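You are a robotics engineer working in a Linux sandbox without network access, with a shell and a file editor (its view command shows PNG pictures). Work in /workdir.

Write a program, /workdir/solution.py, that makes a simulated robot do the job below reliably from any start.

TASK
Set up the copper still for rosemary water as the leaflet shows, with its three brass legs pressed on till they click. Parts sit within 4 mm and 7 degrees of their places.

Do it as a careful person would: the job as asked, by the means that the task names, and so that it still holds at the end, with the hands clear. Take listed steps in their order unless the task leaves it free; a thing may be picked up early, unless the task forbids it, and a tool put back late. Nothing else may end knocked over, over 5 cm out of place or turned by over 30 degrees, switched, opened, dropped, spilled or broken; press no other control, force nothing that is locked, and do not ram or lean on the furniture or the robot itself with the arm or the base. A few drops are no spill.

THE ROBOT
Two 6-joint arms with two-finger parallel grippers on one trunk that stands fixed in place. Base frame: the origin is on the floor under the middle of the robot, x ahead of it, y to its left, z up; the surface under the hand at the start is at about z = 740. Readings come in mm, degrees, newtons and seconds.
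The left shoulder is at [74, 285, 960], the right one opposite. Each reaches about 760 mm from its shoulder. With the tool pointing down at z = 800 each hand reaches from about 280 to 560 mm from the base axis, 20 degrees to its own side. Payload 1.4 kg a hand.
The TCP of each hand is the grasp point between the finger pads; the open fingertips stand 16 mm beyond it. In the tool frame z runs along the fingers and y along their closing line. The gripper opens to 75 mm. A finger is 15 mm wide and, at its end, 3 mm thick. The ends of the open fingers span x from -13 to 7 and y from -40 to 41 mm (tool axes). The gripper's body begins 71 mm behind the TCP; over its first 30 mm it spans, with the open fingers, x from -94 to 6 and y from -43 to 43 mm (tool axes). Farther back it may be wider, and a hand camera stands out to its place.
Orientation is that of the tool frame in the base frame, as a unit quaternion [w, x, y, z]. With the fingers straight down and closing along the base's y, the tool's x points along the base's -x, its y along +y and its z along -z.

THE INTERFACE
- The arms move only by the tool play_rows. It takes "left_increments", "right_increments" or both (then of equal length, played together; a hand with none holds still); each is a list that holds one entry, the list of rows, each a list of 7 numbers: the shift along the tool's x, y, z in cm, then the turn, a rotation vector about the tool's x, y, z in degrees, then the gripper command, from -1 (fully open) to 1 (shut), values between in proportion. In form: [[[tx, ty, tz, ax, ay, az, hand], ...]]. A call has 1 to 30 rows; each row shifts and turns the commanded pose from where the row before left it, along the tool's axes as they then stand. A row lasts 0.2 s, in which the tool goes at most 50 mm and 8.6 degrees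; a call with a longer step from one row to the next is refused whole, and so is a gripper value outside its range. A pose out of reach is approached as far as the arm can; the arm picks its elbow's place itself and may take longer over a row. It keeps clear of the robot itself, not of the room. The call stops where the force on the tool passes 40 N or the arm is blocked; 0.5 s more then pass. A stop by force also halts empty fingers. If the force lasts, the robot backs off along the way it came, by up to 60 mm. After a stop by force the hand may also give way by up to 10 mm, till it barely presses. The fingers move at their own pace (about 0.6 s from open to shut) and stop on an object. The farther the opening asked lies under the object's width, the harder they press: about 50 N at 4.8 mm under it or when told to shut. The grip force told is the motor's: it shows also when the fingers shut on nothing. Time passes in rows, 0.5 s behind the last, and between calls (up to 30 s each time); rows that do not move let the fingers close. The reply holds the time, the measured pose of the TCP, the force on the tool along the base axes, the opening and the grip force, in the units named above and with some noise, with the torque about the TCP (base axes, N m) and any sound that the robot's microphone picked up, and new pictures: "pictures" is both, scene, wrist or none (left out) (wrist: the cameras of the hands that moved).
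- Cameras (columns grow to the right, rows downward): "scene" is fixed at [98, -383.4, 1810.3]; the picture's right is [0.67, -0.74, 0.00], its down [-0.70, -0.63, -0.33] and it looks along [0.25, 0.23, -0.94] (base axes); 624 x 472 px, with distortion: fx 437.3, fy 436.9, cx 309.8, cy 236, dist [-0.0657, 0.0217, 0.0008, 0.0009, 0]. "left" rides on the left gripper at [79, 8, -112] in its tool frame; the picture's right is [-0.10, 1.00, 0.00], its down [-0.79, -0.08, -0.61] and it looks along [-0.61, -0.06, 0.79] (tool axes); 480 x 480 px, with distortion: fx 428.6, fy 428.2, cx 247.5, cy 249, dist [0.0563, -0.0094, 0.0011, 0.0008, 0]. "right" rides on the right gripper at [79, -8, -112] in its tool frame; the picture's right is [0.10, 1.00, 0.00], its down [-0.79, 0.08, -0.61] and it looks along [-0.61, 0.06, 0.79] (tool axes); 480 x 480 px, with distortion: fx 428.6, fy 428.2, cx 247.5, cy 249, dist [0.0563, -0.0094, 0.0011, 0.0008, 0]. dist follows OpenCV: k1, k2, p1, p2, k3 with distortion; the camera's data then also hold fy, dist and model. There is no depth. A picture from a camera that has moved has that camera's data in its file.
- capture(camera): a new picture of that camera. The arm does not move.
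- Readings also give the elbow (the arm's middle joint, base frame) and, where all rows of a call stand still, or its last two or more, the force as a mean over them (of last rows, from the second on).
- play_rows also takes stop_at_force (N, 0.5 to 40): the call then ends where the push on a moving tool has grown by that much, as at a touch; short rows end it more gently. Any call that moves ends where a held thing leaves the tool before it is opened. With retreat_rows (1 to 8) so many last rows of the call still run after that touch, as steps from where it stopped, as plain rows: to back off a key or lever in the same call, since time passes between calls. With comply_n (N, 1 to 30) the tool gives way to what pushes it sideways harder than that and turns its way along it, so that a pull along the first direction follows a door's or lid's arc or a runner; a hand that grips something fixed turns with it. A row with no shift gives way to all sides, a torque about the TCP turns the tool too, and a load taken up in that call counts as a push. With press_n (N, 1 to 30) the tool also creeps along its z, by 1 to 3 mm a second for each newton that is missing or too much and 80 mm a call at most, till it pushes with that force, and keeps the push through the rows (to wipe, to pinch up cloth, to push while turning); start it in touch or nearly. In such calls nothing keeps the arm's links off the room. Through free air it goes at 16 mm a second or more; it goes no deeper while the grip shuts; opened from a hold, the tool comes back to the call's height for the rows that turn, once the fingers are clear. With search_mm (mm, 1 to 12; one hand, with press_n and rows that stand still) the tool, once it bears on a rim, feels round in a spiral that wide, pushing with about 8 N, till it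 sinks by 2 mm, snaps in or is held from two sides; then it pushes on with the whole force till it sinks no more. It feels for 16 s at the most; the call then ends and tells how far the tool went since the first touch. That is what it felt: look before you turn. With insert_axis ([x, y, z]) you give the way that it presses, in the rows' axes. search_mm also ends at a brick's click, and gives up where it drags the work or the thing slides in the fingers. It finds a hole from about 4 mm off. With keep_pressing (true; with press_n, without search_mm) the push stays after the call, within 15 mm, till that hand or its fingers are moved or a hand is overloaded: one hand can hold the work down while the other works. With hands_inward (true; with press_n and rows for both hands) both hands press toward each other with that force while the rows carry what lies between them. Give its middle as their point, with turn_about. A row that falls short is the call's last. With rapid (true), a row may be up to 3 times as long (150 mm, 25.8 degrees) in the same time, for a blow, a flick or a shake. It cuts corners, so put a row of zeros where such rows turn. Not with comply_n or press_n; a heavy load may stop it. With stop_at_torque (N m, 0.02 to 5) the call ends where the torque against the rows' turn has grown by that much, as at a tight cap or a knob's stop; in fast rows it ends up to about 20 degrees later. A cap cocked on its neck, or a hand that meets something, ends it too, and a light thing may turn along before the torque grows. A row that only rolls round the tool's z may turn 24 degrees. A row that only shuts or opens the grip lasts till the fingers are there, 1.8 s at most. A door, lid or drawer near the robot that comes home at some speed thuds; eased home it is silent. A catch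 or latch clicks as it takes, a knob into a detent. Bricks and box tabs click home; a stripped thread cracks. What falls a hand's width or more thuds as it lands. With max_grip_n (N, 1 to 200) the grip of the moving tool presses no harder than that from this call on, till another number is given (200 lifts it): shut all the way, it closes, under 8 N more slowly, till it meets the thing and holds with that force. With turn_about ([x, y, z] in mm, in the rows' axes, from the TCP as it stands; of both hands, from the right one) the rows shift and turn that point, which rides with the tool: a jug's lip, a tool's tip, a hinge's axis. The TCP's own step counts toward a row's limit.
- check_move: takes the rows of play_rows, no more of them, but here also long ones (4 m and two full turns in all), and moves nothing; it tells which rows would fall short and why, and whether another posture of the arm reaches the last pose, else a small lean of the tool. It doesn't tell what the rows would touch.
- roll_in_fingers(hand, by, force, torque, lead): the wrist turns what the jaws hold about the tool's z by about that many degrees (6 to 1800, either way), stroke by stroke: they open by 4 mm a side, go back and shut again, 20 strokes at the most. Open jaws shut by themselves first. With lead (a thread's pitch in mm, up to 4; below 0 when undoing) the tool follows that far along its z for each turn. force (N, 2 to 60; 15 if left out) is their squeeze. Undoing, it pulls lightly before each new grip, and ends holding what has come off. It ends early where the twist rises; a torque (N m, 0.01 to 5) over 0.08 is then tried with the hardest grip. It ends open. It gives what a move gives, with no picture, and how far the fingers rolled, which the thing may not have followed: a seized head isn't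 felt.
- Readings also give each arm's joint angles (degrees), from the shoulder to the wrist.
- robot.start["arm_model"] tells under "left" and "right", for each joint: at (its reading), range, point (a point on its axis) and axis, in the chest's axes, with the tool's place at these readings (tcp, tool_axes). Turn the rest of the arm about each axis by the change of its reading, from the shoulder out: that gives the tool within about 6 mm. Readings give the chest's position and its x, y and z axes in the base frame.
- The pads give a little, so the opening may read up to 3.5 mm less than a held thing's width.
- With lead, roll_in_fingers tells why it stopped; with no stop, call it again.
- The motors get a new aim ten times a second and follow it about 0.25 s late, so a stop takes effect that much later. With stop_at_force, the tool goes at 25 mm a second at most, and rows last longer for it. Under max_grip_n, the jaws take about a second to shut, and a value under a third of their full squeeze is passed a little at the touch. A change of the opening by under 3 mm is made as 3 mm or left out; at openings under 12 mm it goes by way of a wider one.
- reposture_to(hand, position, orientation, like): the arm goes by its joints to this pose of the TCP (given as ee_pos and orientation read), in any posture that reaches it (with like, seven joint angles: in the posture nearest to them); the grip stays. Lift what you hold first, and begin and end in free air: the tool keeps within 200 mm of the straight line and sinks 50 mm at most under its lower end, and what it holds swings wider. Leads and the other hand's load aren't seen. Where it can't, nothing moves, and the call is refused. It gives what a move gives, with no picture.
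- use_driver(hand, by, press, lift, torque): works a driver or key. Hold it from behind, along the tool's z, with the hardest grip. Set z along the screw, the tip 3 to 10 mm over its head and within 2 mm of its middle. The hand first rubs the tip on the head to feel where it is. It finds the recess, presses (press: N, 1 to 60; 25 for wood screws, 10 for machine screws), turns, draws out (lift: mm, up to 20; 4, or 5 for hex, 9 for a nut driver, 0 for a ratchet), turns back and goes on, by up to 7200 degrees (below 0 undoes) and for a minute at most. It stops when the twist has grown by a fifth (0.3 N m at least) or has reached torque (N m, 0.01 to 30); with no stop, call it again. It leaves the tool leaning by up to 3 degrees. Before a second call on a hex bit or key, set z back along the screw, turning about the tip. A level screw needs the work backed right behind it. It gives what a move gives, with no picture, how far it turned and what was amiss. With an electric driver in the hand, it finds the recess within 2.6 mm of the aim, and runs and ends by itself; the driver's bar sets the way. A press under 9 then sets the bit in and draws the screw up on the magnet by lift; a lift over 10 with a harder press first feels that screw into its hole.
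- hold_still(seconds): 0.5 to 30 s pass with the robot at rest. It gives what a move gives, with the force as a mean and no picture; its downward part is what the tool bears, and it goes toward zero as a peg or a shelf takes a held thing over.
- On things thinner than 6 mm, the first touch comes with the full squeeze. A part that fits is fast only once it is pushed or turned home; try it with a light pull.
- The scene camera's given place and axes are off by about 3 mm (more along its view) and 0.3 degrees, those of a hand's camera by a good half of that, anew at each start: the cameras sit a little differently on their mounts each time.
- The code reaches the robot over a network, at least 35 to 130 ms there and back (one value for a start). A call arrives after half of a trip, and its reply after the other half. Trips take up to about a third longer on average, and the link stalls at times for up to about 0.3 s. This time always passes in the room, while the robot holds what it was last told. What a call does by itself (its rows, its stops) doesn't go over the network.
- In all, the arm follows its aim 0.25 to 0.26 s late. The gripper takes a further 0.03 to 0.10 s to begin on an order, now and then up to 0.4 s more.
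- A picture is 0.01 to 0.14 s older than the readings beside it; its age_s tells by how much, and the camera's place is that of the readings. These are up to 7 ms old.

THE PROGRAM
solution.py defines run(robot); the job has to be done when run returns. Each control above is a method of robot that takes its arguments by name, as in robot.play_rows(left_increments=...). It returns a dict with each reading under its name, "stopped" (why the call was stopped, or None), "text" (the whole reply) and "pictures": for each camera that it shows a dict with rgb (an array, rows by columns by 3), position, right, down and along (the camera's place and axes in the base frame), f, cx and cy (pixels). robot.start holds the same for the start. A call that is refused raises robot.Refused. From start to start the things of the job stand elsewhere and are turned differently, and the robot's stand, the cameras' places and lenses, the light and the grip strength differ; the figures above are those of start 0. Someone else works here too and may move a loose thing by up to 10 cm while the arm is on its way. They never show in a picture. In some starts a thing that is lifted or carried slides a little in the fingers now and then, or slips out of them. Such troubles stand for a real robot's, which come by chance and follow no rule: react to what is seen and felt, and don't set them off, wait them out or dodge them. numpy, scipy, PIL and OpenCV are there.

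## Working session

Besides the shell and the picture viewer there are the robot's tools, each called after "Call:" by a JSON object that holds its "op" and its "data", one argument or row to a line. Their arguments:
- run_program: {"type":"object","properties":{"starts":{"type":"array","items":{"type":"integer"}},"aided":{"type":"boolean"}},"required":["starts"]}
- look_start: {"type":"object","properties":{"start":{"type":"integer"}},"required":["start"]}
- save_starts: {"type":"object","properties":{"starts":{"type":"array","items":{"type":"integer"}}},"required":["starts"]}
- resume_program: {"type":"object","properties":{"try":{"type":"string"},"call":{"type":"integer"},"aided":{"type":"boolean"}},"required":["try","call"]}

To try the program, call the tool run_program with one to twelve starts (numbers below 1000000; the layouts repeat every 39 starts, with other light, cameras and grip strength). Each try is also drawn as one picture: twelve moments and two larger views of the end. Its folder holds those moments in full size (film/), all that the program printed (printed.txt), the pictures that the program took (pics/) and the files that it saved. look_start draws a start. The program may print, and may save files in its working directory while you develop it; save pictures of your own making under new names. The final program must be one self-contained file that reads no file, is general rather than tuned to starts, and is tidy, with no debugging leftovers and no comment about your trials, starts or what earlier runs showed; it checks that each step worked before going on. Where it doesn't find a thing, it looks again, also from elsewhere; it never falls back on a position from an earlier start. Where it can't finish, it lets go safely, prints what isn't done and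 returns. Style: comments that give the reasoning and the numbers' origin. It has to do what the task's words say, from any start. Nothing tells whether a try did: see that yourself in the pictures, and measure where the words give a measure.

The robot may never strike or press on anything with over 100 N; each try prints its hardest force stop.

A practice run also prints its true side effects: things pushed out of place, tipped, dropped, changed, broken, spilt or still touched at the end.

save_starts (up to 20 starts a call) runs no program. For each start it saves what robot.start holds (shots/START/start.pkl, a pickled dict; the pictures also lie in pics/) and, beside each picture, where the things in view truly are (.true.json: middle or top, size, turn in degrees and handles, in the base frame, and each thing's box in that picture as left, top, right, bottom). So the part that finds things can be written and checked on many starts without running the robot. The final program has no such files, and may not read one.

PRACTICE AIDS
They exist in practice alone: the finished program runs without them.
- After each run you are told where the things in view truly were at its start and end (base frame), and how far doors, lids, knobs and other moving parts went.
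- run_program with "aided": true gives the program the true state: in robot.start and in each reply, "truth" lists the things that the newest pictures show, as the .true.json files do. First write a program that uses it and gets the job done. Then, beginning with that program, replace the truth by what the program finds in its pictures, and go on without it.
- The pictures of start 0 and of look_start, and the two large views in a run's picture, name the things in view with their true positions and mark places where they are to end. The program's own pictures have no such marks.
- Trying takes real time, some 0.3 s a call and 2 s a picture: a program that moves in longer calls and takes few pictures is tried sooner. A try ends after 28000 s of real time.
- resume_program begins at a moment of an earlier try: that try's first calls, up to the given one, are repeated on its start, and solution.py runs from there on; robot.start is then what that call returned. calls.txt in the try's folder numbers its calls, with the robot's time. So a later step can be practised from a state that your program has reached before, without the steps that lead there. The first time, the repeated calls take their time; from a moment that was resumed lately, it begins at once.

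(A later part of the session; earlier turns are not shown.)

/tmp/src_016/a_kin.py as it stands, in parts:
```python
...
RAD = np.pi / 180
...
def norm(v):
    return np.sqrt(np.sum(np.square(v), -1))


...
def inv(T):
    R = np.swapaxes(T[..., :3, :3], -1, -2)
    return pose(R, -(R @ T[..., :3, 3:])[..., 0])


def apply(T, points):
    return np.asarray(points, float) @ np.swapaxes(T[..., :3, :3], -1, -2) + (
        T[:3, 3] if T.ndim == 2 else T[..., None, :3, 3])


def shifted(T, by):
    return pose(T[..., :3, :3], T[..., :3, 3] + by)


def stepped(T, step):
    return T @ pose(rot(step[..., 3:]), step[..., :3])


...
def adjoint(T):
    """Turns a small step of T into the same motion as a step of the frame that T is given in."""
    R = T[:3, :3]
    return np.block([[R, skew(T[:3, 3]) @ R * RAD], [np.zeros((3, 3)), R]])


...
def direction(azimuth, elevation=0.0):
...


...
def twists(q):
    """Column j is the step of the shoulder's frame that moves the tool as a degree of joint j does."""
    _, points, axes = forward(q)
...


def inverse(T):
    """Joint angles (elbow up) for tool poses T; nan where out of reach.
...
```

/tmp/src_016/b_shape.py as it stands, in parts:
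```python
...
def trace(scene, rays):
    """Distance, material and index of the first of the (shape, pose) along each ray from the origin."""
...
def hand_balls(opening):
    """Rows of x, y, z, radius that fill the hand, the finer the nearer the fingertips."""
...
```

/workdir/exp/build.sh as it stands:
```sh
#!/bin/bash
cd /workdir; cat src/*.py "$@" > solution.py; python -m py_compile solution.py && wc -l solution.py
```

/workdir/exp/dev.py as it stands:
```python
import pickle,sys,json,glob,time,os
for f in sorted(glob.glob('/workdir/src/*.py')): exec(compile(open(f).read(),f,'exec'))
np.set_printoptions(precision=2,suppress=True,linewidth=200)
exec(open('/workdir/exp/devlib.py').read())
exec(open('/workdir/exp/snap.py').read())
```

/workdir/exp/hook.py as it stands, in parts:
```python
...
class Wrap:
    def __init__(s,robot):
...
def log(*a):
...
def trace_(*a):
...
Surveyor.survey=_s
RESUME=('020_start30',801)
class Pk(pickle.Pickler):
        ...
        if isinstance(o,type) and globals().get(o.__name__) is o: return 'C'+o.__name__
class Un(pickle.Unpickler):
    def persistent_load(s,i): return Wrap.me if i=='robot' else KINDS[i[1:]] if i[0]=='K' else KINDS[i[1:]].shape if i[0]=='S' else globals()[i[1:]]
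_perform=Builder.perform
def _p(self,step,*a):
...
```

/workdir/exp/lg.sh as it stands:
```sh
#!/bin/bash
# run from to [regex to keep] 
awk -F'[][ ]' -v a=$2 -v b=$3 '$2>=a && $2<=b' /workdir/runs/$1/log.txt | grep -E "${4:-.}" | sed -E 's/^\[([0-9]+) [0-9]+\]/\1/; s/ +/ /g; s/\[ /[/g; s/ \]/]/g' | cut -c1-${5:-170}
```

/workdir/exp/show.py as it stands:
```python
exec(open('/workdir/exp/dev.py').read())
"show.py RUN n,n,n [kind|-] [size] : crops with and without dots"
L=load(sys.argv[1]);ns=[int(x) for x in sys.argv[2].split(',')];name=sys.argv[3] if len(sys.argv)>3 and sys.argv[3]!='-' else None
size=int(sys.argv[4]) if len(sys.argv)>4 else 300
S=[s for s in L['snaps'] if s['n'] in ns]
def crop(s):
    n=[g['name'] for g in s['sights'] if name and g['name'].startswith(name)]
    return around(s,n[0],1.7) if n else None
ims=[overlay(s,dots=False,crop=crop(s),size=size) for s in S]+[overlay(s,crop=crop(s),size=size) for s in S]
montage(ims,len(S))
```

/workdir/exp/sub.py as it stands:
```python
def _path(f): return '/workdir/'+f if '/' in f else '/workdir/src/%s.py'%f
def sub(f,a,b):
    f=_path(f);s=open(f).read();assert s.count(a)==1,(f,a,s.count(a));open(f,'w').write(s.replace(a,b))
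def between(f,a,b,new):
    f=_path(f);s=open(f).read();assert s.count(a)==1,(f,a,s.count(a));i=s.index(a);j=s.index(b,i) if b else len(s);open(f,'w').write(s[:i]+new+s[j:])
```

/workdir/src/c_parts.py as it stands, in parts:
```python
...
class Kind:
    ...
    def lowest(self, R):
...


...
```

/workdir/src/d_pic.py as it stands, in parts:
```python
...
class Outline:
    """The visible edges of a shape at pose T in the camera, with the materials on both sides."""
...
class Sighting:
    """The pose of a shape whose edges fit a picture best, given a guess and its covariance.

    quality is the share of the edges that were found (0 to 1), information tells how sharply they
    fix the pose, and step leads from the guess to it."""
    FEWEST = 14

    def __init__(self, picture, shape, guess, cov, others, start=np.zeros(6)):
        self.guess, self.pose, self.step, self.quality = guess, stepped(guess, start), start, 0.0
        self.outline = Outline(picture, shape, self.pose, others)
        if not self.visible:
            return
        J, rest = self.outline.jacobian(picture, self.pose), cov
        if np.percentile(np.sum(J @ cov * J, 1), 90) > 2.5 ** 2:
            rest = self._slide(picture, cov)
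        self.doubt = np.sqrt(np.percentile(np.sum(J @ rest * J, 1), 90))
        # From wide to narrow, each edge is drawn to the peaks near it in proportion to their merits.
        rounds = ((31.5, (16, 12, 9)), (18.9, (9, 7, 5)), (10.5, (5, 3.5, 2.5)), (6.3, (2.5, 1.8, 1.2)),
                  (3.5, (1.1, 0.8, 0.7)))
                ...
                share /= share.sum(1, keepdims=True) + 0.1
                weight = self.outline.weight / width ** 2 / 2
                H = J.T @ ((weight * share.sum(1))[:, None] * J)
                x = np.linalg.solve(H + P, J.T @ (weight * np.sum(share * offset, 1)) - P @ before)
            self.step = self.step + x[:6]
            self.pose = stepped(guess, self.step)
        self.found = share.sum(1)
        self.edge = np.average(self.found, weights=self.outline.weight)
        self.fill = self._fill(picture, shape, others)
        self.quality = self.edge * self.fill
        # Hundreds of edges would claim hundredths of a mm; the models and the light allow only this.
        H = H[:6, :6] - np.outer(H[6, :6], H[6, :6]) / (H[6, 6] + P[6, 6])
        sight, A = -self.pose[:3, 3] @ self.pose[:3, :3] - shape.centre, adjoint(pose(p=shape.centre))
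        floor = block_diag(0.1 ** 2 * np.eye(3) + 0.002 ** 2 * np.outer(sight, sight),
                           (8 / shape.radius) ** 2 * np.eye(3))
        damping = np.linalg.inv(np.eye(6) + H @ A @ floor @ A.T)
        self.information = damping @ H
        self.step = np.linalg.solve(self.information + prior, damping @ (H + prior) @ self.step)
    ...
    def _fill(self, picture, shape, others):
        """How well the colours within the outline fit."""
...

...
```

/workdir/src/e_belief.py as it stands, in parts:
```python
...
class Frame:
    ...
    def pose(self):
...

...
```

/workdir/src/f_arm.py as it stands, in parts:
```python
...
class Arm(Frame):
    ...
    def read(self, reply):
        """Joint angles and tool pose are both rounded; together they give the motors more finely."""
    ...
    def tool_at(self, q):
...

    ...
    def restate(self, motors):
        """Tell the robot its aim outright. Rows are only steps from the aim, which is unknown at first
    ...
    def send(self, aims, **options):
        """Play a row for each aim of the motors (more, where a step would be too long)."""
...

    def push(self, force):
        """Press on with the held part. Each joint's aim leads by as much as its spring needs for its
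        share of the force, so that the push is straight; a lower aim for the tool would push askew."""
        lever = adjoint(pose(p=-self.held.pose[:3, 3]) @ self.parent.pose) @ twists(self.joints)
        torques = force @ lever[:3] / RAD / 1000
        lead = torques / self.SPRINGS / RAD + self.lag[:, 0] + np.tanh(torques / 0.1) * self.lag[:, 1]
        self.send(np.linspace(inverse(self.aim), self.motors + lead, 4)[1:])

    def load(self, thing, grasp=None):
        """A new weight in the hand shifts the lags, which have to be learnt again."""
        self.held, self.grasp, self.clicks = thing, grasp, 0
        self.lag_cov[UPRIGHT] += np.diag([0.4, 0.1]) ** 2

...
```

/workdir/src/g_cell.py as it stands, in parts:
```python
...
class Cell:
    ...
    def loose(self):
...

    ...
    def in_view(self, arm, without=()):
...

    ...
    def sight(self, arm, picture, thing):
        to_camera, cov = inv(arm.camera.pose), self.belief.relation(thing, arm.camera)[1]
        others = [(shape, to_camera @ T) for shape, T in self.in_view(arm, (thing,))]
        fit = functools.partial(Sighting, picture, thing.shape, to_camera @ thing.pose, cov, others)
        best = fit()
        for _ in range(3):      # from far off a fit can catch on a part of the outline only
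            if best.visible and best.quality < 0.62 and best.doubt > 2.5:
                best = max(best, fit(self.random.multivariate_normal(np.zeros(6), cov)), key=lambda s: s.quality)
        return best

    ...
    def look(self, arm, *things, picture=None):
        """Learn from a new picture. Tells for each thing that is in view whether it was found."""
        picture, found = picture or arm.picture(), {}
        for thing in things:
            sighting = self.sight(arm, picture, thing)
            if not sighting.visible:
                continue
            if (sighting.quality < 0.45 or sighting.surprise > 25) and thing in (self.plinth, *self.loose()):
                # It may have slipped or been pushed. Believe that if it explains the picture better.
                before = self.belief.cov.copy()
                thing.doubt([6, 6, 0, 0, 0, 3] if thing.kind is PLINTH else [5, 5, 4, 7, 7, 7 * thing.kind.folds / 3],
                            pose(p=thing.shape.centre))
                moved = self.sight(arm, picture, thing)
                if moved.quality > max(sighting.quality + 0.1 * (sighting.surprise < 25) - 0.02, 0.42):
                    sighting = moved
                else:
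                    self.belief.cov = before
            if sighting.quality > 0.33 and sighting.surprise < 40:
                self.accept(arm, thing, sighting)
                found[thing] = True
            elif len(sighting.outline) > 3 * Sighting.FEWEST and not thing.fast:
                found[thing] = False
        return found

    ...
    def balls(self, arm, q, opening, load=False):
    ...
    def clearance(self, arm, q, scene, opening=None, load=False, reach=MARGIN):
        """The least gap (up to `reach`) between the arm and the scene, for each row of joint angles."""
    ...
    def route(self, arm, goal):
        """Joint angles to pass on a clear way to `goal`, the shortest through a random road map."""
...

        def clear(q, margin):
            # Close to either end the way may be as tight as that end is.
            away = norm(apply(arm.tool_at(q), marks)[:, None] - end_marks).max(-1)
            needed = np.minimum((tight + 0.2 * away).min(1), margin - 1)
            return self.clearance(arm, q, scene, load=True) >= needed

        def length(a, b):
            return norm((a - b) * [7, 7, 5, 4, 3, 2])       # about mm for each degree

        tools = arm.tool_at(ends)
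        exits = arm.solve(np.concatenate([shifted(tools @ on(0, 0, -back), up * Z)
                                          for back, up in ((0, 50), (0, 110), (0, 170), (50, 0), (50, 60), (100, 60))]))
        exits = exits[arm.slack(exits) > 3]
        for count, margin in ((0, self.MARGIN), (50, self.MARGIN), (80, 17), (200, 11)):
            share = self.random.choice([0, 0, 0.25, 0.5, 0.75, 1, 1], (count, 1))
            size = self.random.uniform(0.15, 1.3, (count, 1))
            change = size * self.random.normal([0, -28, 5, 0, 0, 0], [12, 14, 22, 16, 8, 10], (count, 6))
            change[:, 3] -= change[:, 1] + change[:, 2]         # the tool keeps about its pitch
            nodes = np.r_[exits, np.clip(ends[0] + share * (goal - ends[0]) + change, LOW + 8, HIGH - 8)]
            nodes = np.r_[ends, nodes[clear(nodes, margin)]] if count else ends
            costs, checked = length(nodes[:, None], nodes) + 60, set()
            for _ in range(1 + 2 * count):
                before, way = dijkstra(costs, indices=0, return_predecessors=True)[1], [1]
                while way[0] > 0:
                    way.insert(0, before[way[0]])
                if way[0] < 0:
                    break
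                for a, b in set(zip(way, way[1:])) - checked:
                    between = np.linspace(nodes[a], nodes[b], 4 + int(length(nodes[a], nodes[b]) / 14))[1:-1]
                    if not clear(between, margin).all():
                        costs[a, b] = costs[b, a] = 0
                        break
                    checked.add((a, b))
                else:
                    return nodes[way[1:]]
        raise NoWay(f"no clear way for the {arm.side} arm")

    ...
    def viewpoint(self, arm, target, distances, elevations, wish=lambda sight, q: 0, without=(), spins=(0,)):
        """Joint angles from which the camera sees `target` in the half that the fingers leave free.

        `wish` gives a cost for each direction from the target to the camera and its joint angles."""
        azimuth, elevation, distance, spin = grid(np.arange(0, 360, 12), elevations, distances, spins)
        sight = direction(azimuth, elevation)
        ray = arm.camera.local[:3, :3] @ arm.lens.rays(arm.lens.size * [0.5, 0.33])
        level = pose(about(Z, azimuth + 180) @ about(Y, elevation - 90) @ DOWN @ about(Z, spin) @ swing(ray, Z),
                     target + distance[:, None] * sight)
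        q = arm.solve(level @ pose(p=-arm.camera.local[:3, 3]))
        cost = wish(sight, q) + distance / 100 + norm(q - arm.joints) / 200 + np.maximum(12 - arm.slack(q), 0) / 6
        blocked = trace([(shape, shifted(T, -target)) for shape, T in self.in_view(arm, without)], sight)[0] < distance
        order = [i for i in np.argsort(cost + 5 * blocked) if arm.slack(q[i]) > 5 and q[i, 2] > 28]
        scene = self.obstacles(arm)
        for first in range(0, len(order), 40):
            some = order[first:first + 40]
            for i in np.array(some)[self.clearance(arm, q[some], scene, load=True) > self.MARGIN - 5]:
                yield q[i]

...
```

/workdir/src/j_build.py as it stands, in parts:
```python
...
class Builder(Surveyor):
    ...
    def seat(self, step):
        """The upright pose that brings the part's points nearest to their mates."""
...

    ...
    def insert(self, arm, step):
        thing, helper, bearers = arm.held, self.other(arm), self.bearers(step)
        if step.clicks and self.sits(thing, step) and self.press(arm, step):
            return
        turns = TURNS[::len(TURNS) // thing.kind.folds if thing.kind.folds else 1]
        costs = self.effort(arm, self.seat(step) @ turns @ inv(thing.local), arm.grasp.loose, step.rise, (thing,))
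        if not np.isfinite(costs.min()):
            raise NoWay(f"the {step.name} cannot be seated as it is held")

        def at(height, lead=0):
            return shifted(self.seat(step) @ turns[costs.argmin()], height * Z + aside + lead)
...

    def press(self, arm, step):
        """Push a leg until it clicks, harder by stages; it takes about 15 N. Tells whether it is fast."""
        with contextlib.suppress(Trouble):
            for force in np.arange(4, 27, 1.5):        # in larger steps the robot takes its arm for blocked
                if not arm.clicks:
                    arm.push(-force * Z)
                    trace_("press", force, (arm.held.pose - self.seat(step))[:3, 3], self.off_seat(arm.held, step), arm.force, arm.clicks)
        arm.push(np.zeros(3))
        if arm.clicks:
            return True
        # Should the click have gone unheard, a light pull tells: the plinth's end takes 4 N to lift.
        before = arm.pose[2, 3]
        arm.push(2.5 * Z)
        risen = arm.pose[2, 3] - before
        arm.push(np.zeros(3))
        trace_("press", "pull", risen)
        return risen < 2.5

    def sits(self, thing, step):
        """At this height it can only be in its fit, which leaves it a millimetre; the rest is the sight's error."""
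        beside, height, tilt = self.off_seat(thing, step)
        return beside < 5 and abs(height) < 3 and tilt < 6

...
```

```bash
cd /workdir && cat > /tmp/x.py <<'EOF'
def _lead(self,force):
    lever = adjoint(pose(p=-self.held.pose[:3, 3]) @ self.parent.pose) @ twists(self.joints)
    torques = force @ lever[:3] / RAD / 1000
    return self.motors+torques / self.SPRINGS / RAD + self.lag[:, 0] + np.tanh(torques / 0.1) * self.lag[:, 1]
def _press(self,arm,step):
    def go(name,aims,**k):
        n=Wrap.me.n
        try: arm.send(np.array(aims),**k)
        except Trouble as t: pass
        except arm.robot.Refused as e: print(name,'refused',e);return False
        x=REPLIES[-1-(REPLIES[-1]['name']=='reposture_to')]['r']
        print(name,len(aims),x['stopped'],x.get('heard'),x['right_force'],(arm.held.pose-self.seat(step))[:3,3].round(1),x['text'][x['text'].find('chest axes'):][60:260].replace('\n','|') if k else '')
        return not x['stopped']
    go('ramp',[_lead(arm,-f*Z) for f in (3,6,8,10,12,14,16,18,19,19,14,9,4,0)])
    arm.push(np.zeros(3))
    for f in (6,9,12,15,18,21):
        if not go('two %d'%f,np.linspace(inverse(arm.aim),_lead(arm,-f*Z),3)[1:]): break
    arm.push(np.zeros(3))
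    axis=(arm.pose[:3,:3].T@-Z).tolist()
    go('press_n',[_lead(arm,-f*Z) for f in (3,6,8,10,12,14,14,14,14,14,14,14,14)],press_n=18,insert_axis=axis)
    arm.restate(arm.motors)
    raise RuntimeError('done')
Builder.press=_press
EOF
exp/build.sh exp/hook.py /tmp/x.py
```

```text
2226 solution.py
```

Call:
{"op": "resume_program", "data": {
  "try": "020_start30",
  "call": 801,
  "aided": true
}}

```text
start 30: the program ran to its end; ended at 1770 s after 104 calls; force stops 0; side effects: st leg2 is still touched; picture: runs/022_start30/film.png
truly, at the start (base frame, mm): still plinth middle [551.0, -28.0, 764.0], turned 87.0 degrees; copper boiler middle [553.0, 182.0, 783.0], turned -90.0 degrees; red seal middle [449.0, 204.0, 753.0], turned -116.0 degrees; copper column middle [694.0, 303.0, 765.0], turned 90.0 degrees; herb basket middle [346.0, 192.0, 780.0], turned -90.0 degrees; red seal middle [336.0, 350.0, 753.0], turned 24.0 degrees; copper dome middle [478.0, 321.0, 779.0], turned 41.0 degrees; blue bottle middle [329.0, -147.0, 775.0], turned -95.0 degrees; drip cone middle [393.0, -368.0, 764.0], turned -69.0 degrees; cooler cradle middle [559.0, -283.0, 756.0], turned 89.0 degrees; copper cooler middle [458.0, -463.0, 774.0], turned -8.0 degrees; copper coil middle [300.0, -369.0, 795.0], turned -92.0 degrees; arched pipe middle [353.0, -40.0, 785.0], turned -90.0 degrees; dial thermometer middle [578.0, -470.0, 755.0], turned 50.0 degrees; brass leg middle [433.0, -230.0, 798.0], turned -90.0 degrees; brass leg middle [433.0, -276.0, 798.0], turned -90.0 degrees
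truly, at the end (base frame, mm): still plinth middle [551.0, -28.0, 764.0], turned 87.0 degrees; copper boiler middle [548.0, -96.0, 803.0], turned -125.0 degrees; red seal middle [549.0, -97.0, 835.0], turned -147.0 degrees; copper column middle [549.0, -97.0, 860.0], turned 95.0 degrees; red seal middle [550.0, -96.0, 888.0], turned 13.0 degrees; copper dome middle [550.0, -96.0, 913.0], turned 5.0 degrees; blue bottle middle [555.0, 37.0, 795.0], turned -65.0 degrees; drip cone middle [556.0, 37.0, 827.0], turned -23.0 degrees; cooler cradle middle [559.0, -283.0, 756.0], turned 89.0 degrees; copper cooler middle [458.0, -463.0, 774.0], turned -8.0 degrees; arched pipe middle [353.0, -40.0, 785.0], turned -90.0 degrees; dial thermometer middle [578.0, -470.0, 755.0], turned 50.0 degrees; brass leg middle [557.0, 84.0, 819.0], turned -61.0 degrees; brass leg middle [514.0, 17.0, 819.0], turned -75.0 degrees; brass leg middle [595.0, 15.0, 851.0], turned -56.0 degrees; still leaflet middle [770.0, -63.0, 873.0], turned -89.0 degrees
[846] leg 3 the plinth is not where it was
FAILED leg 3 RuntimeError('dev cap')
```

```bash
cd /workdir; exp/lg.sh 022_start30 830 910 'plan|hover|down|seen|press|rele|TROU|see . (plinth|leg)' 100 | head -60; python exp/show.py 022_start30 836,839,840,841 - 320
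```

```text
831 see l plinth q 0.32 e 0.37 n 168 chi 4 [-1.7 4. 0.3 -0. 0. 1.5]
831 see l plinth q 0.32 e 0.36 n 169 chi 1 [-1.8 4. 0.2 -0.1 0. 1.5]
831 see l leg q 0.85 e 0.87 n 53 chi 0 [-0. 0.1 -0.5 0. 0. 0.]
837 see r leg q 0.78 e 0.83 n 105 chi 2 [0.6 -0.4 1.2 -0.1 -0.3 0.]
838 see l plinth q 0.32 e 0.36 n 165 chi 5 [-2. 3.9 0.4 -0.1 0. 1.5]
838 see l plinth q 0.31 e 0.36 n 167 chi 1 [-2.2 3.9 0.4 -0.1 0. 1.5]
838 see l leg q 0.86 e 0.88 n 53 chi 1 [-0.2 -0.2 0.6 0. 0.3 -0.]
838 hover leg 3 [-0.05 0.43 -0.] 0.17 0.84 [0.79 17.08 0.59] [1, 2, 3]
844 see r leg q 0.77 e 0.82 n 106 chi 0 [1. -0.2 0. -0.1 -0.6 0.]
845 see l plinth q 0.30 e 0.34 n 165 chi 4 [-1.9 4. 0.3 -0. 0. 1.5]
845 see l plinth q 0.30 e 0.35 n 167 chi 1 [-2.3 4.1 0.2 -0. 0. 1.4]
845 see l leg q 0.85 e 0.87 n 52 chi 1 [-1.2 0.2 0.1 0.2 0.7 -0.]
846 TROUBLE the plinth is not where it was
855 see l plinth q 0.33 e 0.43 n 306 chi 6 [-2.5 4.5 -0.1 0. 0. 1.6]
855 see l plinth q 0.35 e 0.43 n 308 chi 1 [-2.6 4.5 -0.1 0. -0. 1.5]
861 see r leg q 0.74 e 0.79 n 105 chi 0 [-0.3 0.3 -0.1 0.2 0.3 -0.]
867 see l plinth q 0.53 e 0.57 n 131 chi 1 [0.4 0. -0.2 -0. 0. -0.]
867 see l leg q 0.81 e 0.84 n 58 chi 11 [0.9 0.2 -1.8 0.4 1. 0.]
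871 see l plinth q 0.51 e 0.55 n 125 chi 3 [-0. -0.2 0.2 -0.1 0. -0.]
871 see l leg q 0.79 e 0.83 n 58 chi 0 [-0.1 -0.1 -0.4 0. 0.2 -0.]
881 see r leg q 0.79 e 0.83 n 105 chi 3 [0. -0.4 1.7 -0.3 -0. 0.]
882 see l plinth q 0.48 e 0.53 n 131 chi 2 [-0.1 0.2 -0. -0. 0. -0.]
882 see l leg q 0.86 e 0.88 n 54 chi 21 [-3.9 0.9 -0.2 0.2 0.8 0.]
882 hover leg 3 [-0.4 -1.09 -0.] -0.89 0.91 [3.03 24.81 0.76] [1, 2, 3]
890 see r leg q 0.80 e 0.84 n 103 chi 0 [0.6 -0. 0. -0. -0.4 0.]
891 see l plinth q 0.50 e 0.55 n 126 chi 1 [-0. -0. 0.1 -0. 0. -0.]
891 see l leg q 0.83 e 0.85 n 71 chi 1 [-0.5 0. 0.1 0. 0.1 -0.]
891 hover leg 3 [-1.07 -0.54 -0.] -1.2 0.22 [1.14 21.9 0.83] [1, 2, 3]
893 down 4 [0.73 0.51 12.13] [0.89 12.13 0.91] [0.2 0.5 1.2]
894 see r leg q 0.81 e 0.86 n 103 chi 0 [0.6 -0. -0. -0. -0.3 0.]
895 see l plinth q 0.49 e 0.55 n 116 chi 0 [-0. 0.1 0. -0. 0. -0.]
895 see l leg q 0.83 e 0.85 n 57 chi 1 [-0.9 0.2 -0. 0.1 0.5 -0.]
896 down 4 [0.7 0.53 12.] [0.88 12. 0.61] [0.1 0.3 -0.8]
897 see r leg q 0.80 e 0.86 n 103 chi 0 [0.4 -0.1 -0. -0.1 -0.2 0.]
898 see l plinth q 0.49 e 0.53 n 116 chi 0 [-0. 0.1 -0. -0. 0. -0.]
898 see l leg q 0.77 e 0.80 n 79 chi 0 [-0.1 -0.1 -0. 0. 0.1 -0.]
899 down 4 [1.42 0.72 11.64] [1.59 11.64 0.69] [-1.4 0.4 1.2]
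900 see r leg q 0.80 e 0.85 n 103 chi 0 [0.4 -0.1 -0. -0. -0.2 0.]
901 see l plinth q 0.50 e 0.54 n 116 chi 0 [-0. 0. 0. -0. 0. -0.]
901 see l leg q 0.85 e 0.87 n 103 chi 0 [-0.4 -0. 0.1 0.1 0.4 -0.]
901 seen [1.39 0.61 11.61] [1.52 11.61 0.51]
903 see r leg q 0.81 e 0.85 n 104 chi 0 [0.5 -0.2 -0. -0.2 -0.3 0.]
904 see l plinth q 0.49 e 0.53 n 127 chi 2 [-0. 0.1 -0. 0. 0. -0.]
904 see l leg q 0.85 e 0.88 n 103 chi 1 [-0.6 0. -0.3 0. 0.2 -0.]Traceback (most recent call last):
  File "/workdir/exp/show.py", line 10, in <module>
    montage(ims,len(S))
    ~~~~~~~^^^^^^^^^^^^
  File "<string>", line 14, in montage
ZeroDivisionError: integer modulo by zero
```

View /workdir/v/o.png

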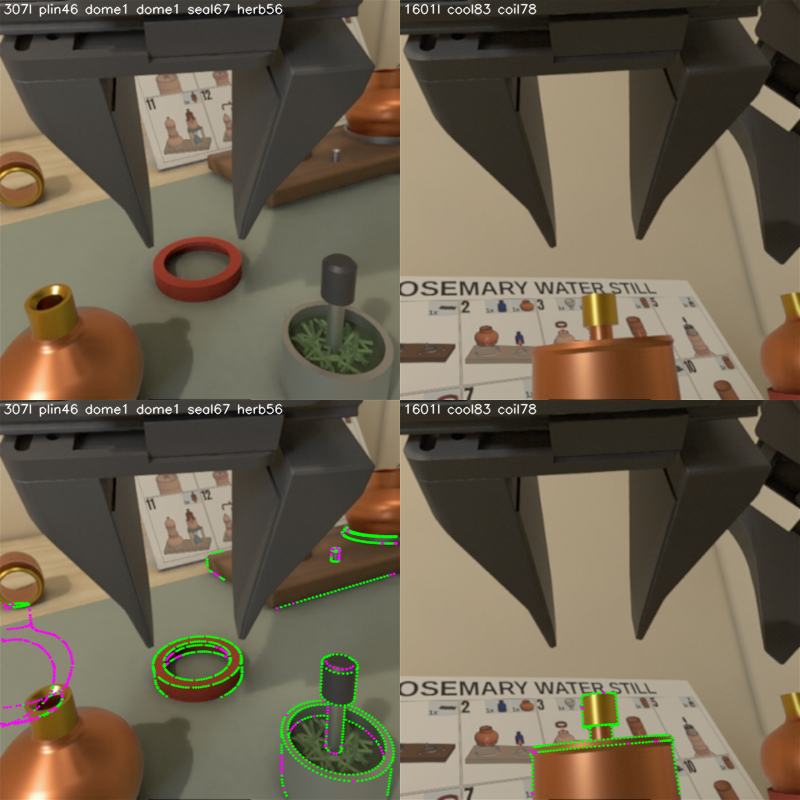

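```bash
cd /workdir && exp/lg.sh 022_start30 801 831 'see' 100 | head -30; python exp/show.py 022_start30 831,855,867 - 440
```

```text
807 see r plinth q 0.36 e 0.50 n 22 chi 1 [0.3 -0.3 0.6 -0.1 -0. 0.]
807 see r plinth q 0.45 e 0.59 n 21 chi 1 [2.1 -4.5 0.1 -0. -0. -1.8]
807 see r leg q 0.85 e 0.89 n 173 chi 0 [-0.1 -0.1 -0.1 -0. 0. -0.]
807 see r cooler q 0.78 e 0.80 n 217 chi 1 [-0.5 0.3 -0.2 1. 0.9 -0.]
807 see r cradle q 0.67 e 0.80 n 371 chi 0 [0. 0. -0.1 0.1 -0. -0.]
811 see r leg q 0.86 e 0.88 n 162 chi 3 [0.2 0.8 -0. 0. -0. 0.1]
814 see r leg q 0.85 e 0.89 n 152 chi 2 [-0.3 -0.3 -0.3 0. 0.2 -0.]
817 see r leg q 0.83 e 0.87 n 104 chi 0 [0.3 -0.4 -0.1 -0.2 0.2 0.]
822 see r leg q 0.78 e 0.83 n 105 chi 1 [1.8 -0.1 0.1 -0. -1. 0.]
827 see l plinth q 0.30 e 0.34 n 172 chi 4 [-1.7 4.4 -0.2 0. 0. 1.6]
827 see l plinth q 0.30 e 0.35 n 174 chi 1 [-1.7 4.6 -0.2 0. 0. 1.4]
827 see l leg q 0.83 e 0.86 n 51 chi 3 [-1.1 0.7 -1.8 0.3 0.5 0.]
831 see l plinth q 0.32 e 0.37 n 168 chi 4 [-1.7 4. 0.3 -0. 0. 1.5]
831 see l plinth q 0.32 e 0.36 n 169 chi 1 [-1.8 4. 0.2 -0.1 0. 1.5]
831 see l leg q 0.85 e 0.87 n 53 chi 0 [-0. 0.1 -0.5 0. 0. 0.]
```

View /workdir/v/o.png

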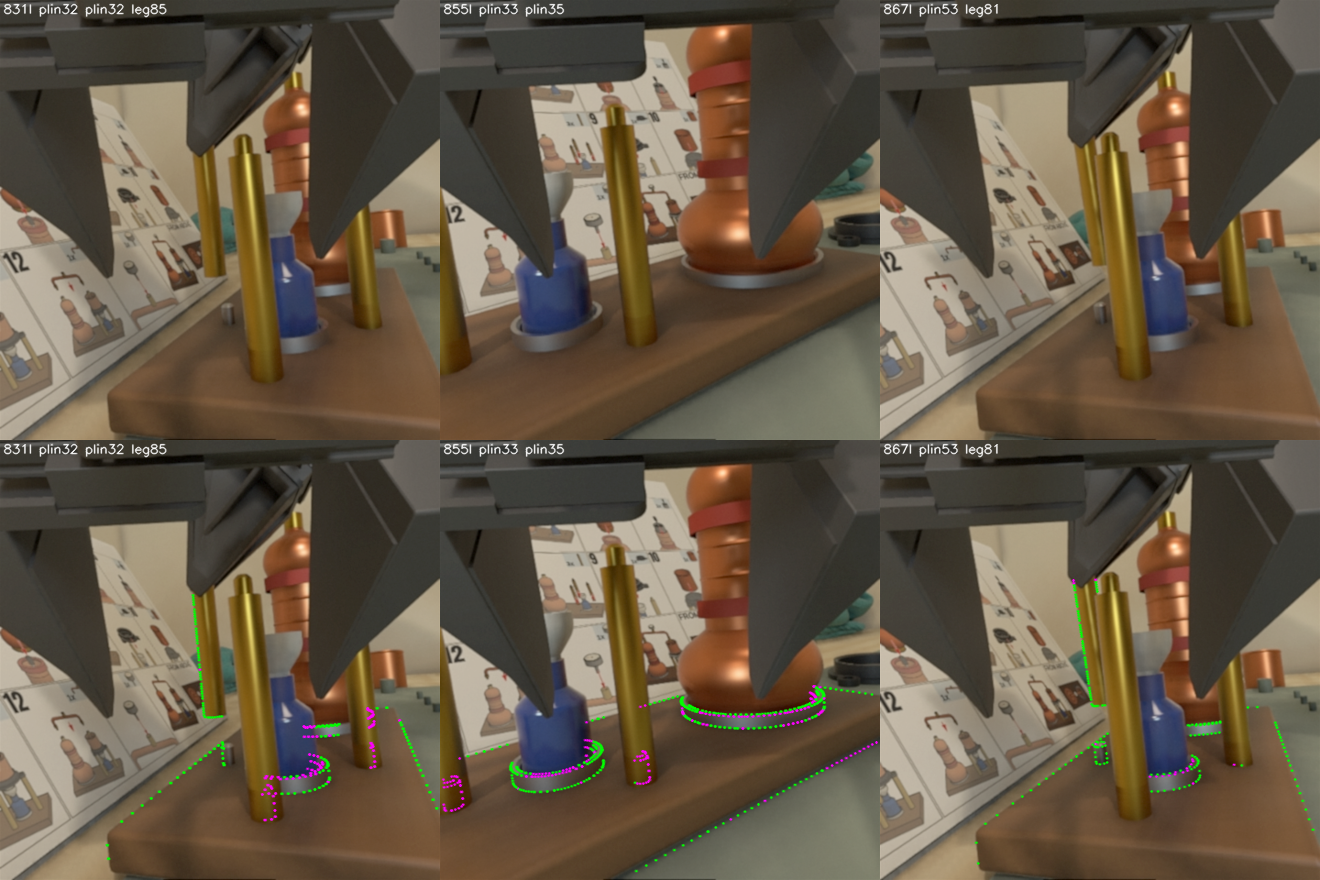

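```bash
cd /workdir && cat > /tmp/e.py <<'EOF'
exec(open('/workdir/exp/sub.py').read())
sub('d_pic','''    """The pose of a shape whose edges fit a picture best, given a guess and its covariance.

''','''    """The pose of a shape whose edges fit a picture best, given a guess and its covariance.

    others, as (shape, pose), may hide it, and so may riders, whose poses count from its own.
''')
sub('d_pic','''    def __init__(self, picture, shape, guess, cov, others, start=np.zeros(6)):
        self.guess, self.pose, self.step, self.quality = guess, stepped(guess, start), start, 0.0
        self.outline = Outline(picture, shape, self.pose, others)''','''    def __init__(self, picture, shape, guess, cov, others, riders=(), start=np.zeros(6)):
        def around():
            return others + [(rider, self.pose @ T) for rider, T in riders]

        self.guess, self.pose, self.step, self.quality = guess, stepped(guess, start), start, 0.0
        self.outline = Outline(picture, shape, self.pose, around())''')
sub('d_pic','''                self.outline = Outline(picture, shape, self.pose, others)
            if not self.visible''','''                self.outline = Outline(picture, shape, self.pose, around())
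            if not self.visible''')
sub('d_pic','''self._fill(picture, shape, others)
        self.quality''','''self._fill(picture, shape, around())
        self.quality''')
sub('g_cell','''        others = [(shape, to_camera @ T) for shape, T in self.in_view(arm, (thing,))]
        fit = functools.partial(Sighting, picture, thing.shape, to_camera @ thing.pose, cov, others)
''','''        riders = [other for other in self.placed.values() if other is not thing] * (thing is self.plinth)
        others = [(shape, to_camera @ T) for shape, T in self.in_view(arm, (thing, *riders))]
        fit = functools.partial(Sighting, picture, thing.shape, to_camera @ thing.pose, cov, others,
                                [(rider.shape, inv(thing.pose) @ rider.pose) for rider in riders])
''')
sub('g_cell','''                if moved.quality > max(sighting.quality + 0.1 * (sighting.surprise < 25) - 0.02, 0.42):''',
'''                chance = len(sighting.outline) ** -0.5 if sighting.surprise < 25 else -0.02
                if moved.quality > max(sighting.quality + chance, 0.42):''')
sub('g_cell','''                # It may have slipped or been pushed. Believe that if it explains the picture better.''',
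'''                # It may have slipped or been pushed. Believe that if it fits better by more than chance.''')
sub('g_cell','''        blocked = trace([(shape, shifted(T, -target)) for shape, T in self.in_view(arm, without)], sight)[0] < distance
''','''        around = [(shape, shifted(T, -target)) for shape, T in self.in_view(arm, without)]
        blocked = np.mean([trace(around, direction(azimuth + aside, elevation))[0] < distance for aside in (-6, 0, 6)], 0)
''')
sub('g_cell','cost + 5 * blocked','cost + 6 * blocked')
sub('exp/hook.py',"CAP=905","CAP=1000")
EOF
python /tmp/e.py && grep -n "Sighting(" src/*.py exp/*.py | cut -c1-140; exp/build.sh exp/hook.py /tmp/x.py
```

```text
src/d_search.py:93:        seen = Sighting(view.picture, kind.shape, inv(view.camera) @ T, cov + noise,
exp/col1.py:25:                S=Sighting(pic,k.shape,T,np.diag([2,2,1,1,1,1 if k.folds else .1])**2.,[(k2.shape,C@T2) for k2,T2,_ in th if 
exp/col2.py:15:                S=Sighting(pic,k.shape,T,np.diag([2,2,1,1,1,1 if k.folds else .1])**2.,[(k2.shape,C@T2) for k2,T2,_ in th if 
exp/f2.py:22:        F=Sighting(pic,THERMOMETER.shape,C@T,np.diag([2,2,1,1,1,.1])**2,others)
exp/f2.py:29:        F=max([Sighting(pic,THERMOMETER.shape,C@pose(R,c-R@[0,0,15]),np.diag([2,2,2,8,8,.1])**2,others) for R in about(Z,np.ara
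exp/resight.py:5:    return Sighting(p,KINDS[g['name']].shape,g['guess'] if guess is None else guess,g['cov'] if cov is None else cov,others
exp/t_conv.py:9:        q0=Sighting(pic,PLINTH.shape,T,np.eye(6),[]).quality
exp/t_conv.py:11:            S=Sighting(pic,PLINTH.shape,stepped(T,rng.multivariate_normal(np.zeros(6),cov)),cov,[])
2234 solution.py
```

Call:
{"op": "resume_program", "data": {
  "try": "020_start30",
  "call": 801,
  "aided": true
}}

```text
start 30: the program ran to its end; ended at 1686 s after 57 calls; force stops 0; side effects: st leg2 is still touched; picture: runs/023_start30/film.png
truly, at the start (base frame, mm): still plinth middle [551.0, -28.0, 764.0], turned 87.0 degrees; copper boiler middle [553.0, 182.0, 783.0], turned -90.0 degrees; red seal middle [449.0, 204.0, 753.0], turned -116.0 degrees; copper column middle [694.0, 303.0, 765.0], turned 90.0 degrees; herb basket middle [346.0, 192.0, 780.0], turned -90.0 degrees; red seal middle [336.0, 350.0, 753.0], turned 24.0 degrees; copper dome middle [478.0, 321.0, 779.0], turned 41.0 degrees; blue bottle middle [329.0, -147.0, 775.0], turned -95.0 degrees; drip cone middle [393.0, -368.0, 764.0], turned -69.0 degrees; cooler cradle middle [559.0, -283.0, 756.0], turned 89.0 degrees; copper cooler middle [458.0, -463.0, 774.0], turned -8.0 degrees; copper coil middle [300.0, -369.0, 795.0], turned -92.0 degrees; arched pipe middle [353.0, -40.0, 785.0], turned -90.0 degrees; dial thermometer middle [578.0, -470.0, 755.0], turned 50.0 degrees; brass leg middle [433.0, -230.0, 798.0], turned -90.0 degrees; brass leg middle [433.0, -276.0, 798.0], turned -90.0 degrees
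truly, at the end (base frame, mm): still plinth middle [552.0, -28.0, 764.0], turned 87.0 degrees; copper boiler middle [548.0, -96.0, 803.0], turned -125.0 degrees; red seal middle [549.0, -97.0, 835.0], turned -147.0 degrees; copper column middle [549.0, -97.0, 860.0], turned 95.0 degrees; red seal middle [550.0, -96.0, 888.0], turned 13.0 degrees; copper dome middle [550.0, -96.0, 913.0], turned 5.0 degrees; blue bottle middle [555.0, 37.0, 795.0], turned -65.0 degrees; drip cone middle [556.0, 37.0, 827.0], turned -23.0 degrees; cooler cradle middle [559.0, -283.0, 756.0], turned 89.0 degrees; copper cooler middle [458.0, -463.0, 774.0], turned -8.0 degrees; copper coil middle [300.0, -369.0, 795.0], turned -92.0 degrees; arched pipe middle [353.0, -40.0, 785.0], turned -90.0 degrees; dial thermometer middle [578.0, -470.0, 755.0], turned 50.0 degrees; brass leg middle [557.0, 84.0, 819.0], turned -61.0 degrees; brass leg middle [514.0, 17.0, 819.0], turned -75.0 degrees; brass leg middle [594.0, 13.0, 819.0], turned -62.0 degrees
ramp 14 None snap [1.3, 0.9, 0.8] [ 1.3 -0.2  0.4] 
two 6 2 None None [1.3, 0.3, 6.4] [-1.7  0.1 -1.8] 
two 9 2 None None [-1.7, -0.9, 9.2] [-2.5  0.3 -3.1] 
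two 12 2 stopped in row 2 (right hand): the arm was blocked; the commanded pose is now the measured one None [0.4, 0.1, 1.2] [ 0.   0.9 -0.4] 
press_n 13 stopped in row 13 (right hand): the arm was blocked; the commanded pose is now the measured one None [-1.0, 0.7, 2.0] [1.8 0.9 0. ] 0.0, 1.0]]|stops so far: 3|stopped in row 13 (right hand): the arm was blocked; the commanded pose is now the measured one
FAILED leg 3 RuntimeError('done')
```

```bash
cd /workdir && cat > /tmp/e.py <<'EOF'
exec(open('/workdir/exp/sub.py').read())
between('f_arm','    def push(self, force):','    def load(self','''    def push(self, force):
        """Press with the held part and let up again, in one call: an arm that ends a call this far
        from its aim is taken for blocked. Each joint's aim leads by as much as its spring needs for
        its share of the force, so that the push is straight; a lower aim for the tool would push askew."""
        lever = adjoint(pose(p=-self.held.pose[:3, 3]) @ self.parent.pose) @ twists(self.joints)
        shares = np.r_[np.linspace(0.15, 1, 9), np.linspace(1, 0, 5)]
        torques = shares[:, None] * (force @ lever[:3]) / RAD / 1000
        self.send(self.motors + torques / self.SPRINGS / RAD + self.lag[:, 0] + np.tanh(torques / 0.1) * self.lag[:, 1])

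''')
between('j_build','    def press(self, arm, step):','    def sits(self','''    def press(self, arm):
        """Push a leg down, harder each time, until it is heard to click; that takes about 15 N."""
        for force in (19, 23, 27):
            if not arm.clicks:
                with contextlib.suppress(Trouble):
                    arm.push(-force * Z)
                trace_("press", force, arm.clicks)
        return arm.clicks > 0

''')
s=open('/workdir/src/j_build.py').read().replace('self.press(arm, step)','self.press(arm)');open('/workdir/src/j_build.py','w').write(s)
sub('exp/hook.py',"RESUME=('020_start30',801)","RESUME=None")
sub('exp/hook.py',"CAP=1000","CAP=2100")
EOF
python /tmp/e.py && exp/build.sh exp/hook.py && cat > /tmp/g.py <<'EOF'
exec(open('/workdir/exp/dev.py').read())
import collections
D=collections.defaultdict(list)
for s0 in (3,7,14,23,30,35):
    L=pickle.load(open('/workdir/runs/020_start%d/log.pkl'%s0,'rb'))
    for s in L['snaps']:
        if s['tag']=='survey' or s['width']<74: continue
        other=s['arms'][s['side']=='left']
        if other[1]>74: continue
        b=hand_balls(75);c=apply(s['tool'],b[:,:3])
        D[s['tag']].append((c[:,2]-b[:,3]).min())
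for k,v in D.items(): print(k,np.percentile(v,[0,25,50,90]).round())
EOF
python /tmp/g.py
```

```text
2203 solution.py
boiler [808. 808. 809. 811.]
bottle [813. 826. 830. 881.]
lower seal [815. 861. 862. 874.]
drip cone [825. 855. 856. 858.]
column [822. 873. 875. 878.]
herb basket [841. 924. 925. 928.]
upper seal [814. 937. 939. 941.]
dome [746. 936. 939. 942.]
leg 1 [813. 814. 819. 873.]
leg 2 [811. 812. 814. 872.]
leg 3 [811. 813. 814. 826.]
cradle [755. 807. 903. 915.]
cooler [780. 910. 911. 924.]
coil [854. 957. 958. 961.]
pipe [841. 977. 978. 980.]
thermometer [ 814. 1032. 1034. 1036.]
```

```bash
cd /workdir && cat > /tmp/e.py <<'EOF'
exec(open('/workdir/exp/sub.py').read())
between('g_cell','''        def clear(q, margin):''','''        def length(a, b):''','''        def lowest(q):
            centres, radii = self.balls(arm, q, arm.width, load=True)
            return (centres[..., 2] - radii).min(1)

        def clear(q):
            # Close to either end the way may be as tight and as low as that end is.
            away = apply(arm.tool_at(q), marks)[:, None] - end_marks
            needed = np.minimum((tight + 0.2 * norm(away).max(-1)).min(1), margin - 1)
            floor = np.minimum((low + np.maximum(norm(away[..., 0, :2]) - 50, 0)).min(1), height)
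            return (self.clearance(arm, q, scene, load=True) >= needed) & (lowest(q) >= floor)

''')
sub('g_cell','''        tools = arm.tool_at(ends)
        exits''','''        tools, low = arm.tool_at(ends), lowest(ends) - 5
        exits''')
sub('g_cell','''        for count, margin in ((0, self.MARGIN), (50, self.MARGIN), (80, 17), (200, 11)):
''','''        # A part may have been moved unseen, so ways that pass over the tallest one come first.
        for count, margin, height in ((0, self.MARGIN, 845), (60, self.MARGIN, 845), (60, self.MARGIN, 0),
                                      (80, 17, 0), (200, 11, 0)):
''')
sub('g_cell','nodes[clear(nodes, margin)]','nodes[clear(nodes)]')
sub('g_cell','clear(between, margin)','clear(between)')
EOF
python /tmp/e.py && exp/build.sh exp/hook.py && cat > /tmp/g.py <<'EOF'
exec(open('/workdir/exp/dev.py').read())
import time
src=open('/workdir/exp/hook.py').read()
class Wrap: me=None
KINDS={k.name:k for k in list(globals().values()) if isinstance(k,Kind)}
exec(src[src.index('class Un('):src.index('_perform=')])
C=Un(open('/workdir/runs/020_start30/state_333.pkl','rb')).load()
arm=C.arms[0]
for t in C.loose()[:8]:
    q=next(C.viewpoint(arm,t.middle,(200,),(35,50,65,80)),None)
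    if q is None: continue
    t0=time.time();w=C.route(arm,q);print(t.kind.name,len(w),'%.2f'%(time.time()-t0));arm.joints=q
EOF
OMP_NUM_THREADS=1 python /tmp/g.py
```

```text
2210 solution.py
pipe 2 0.04
seal 3 0.23
```

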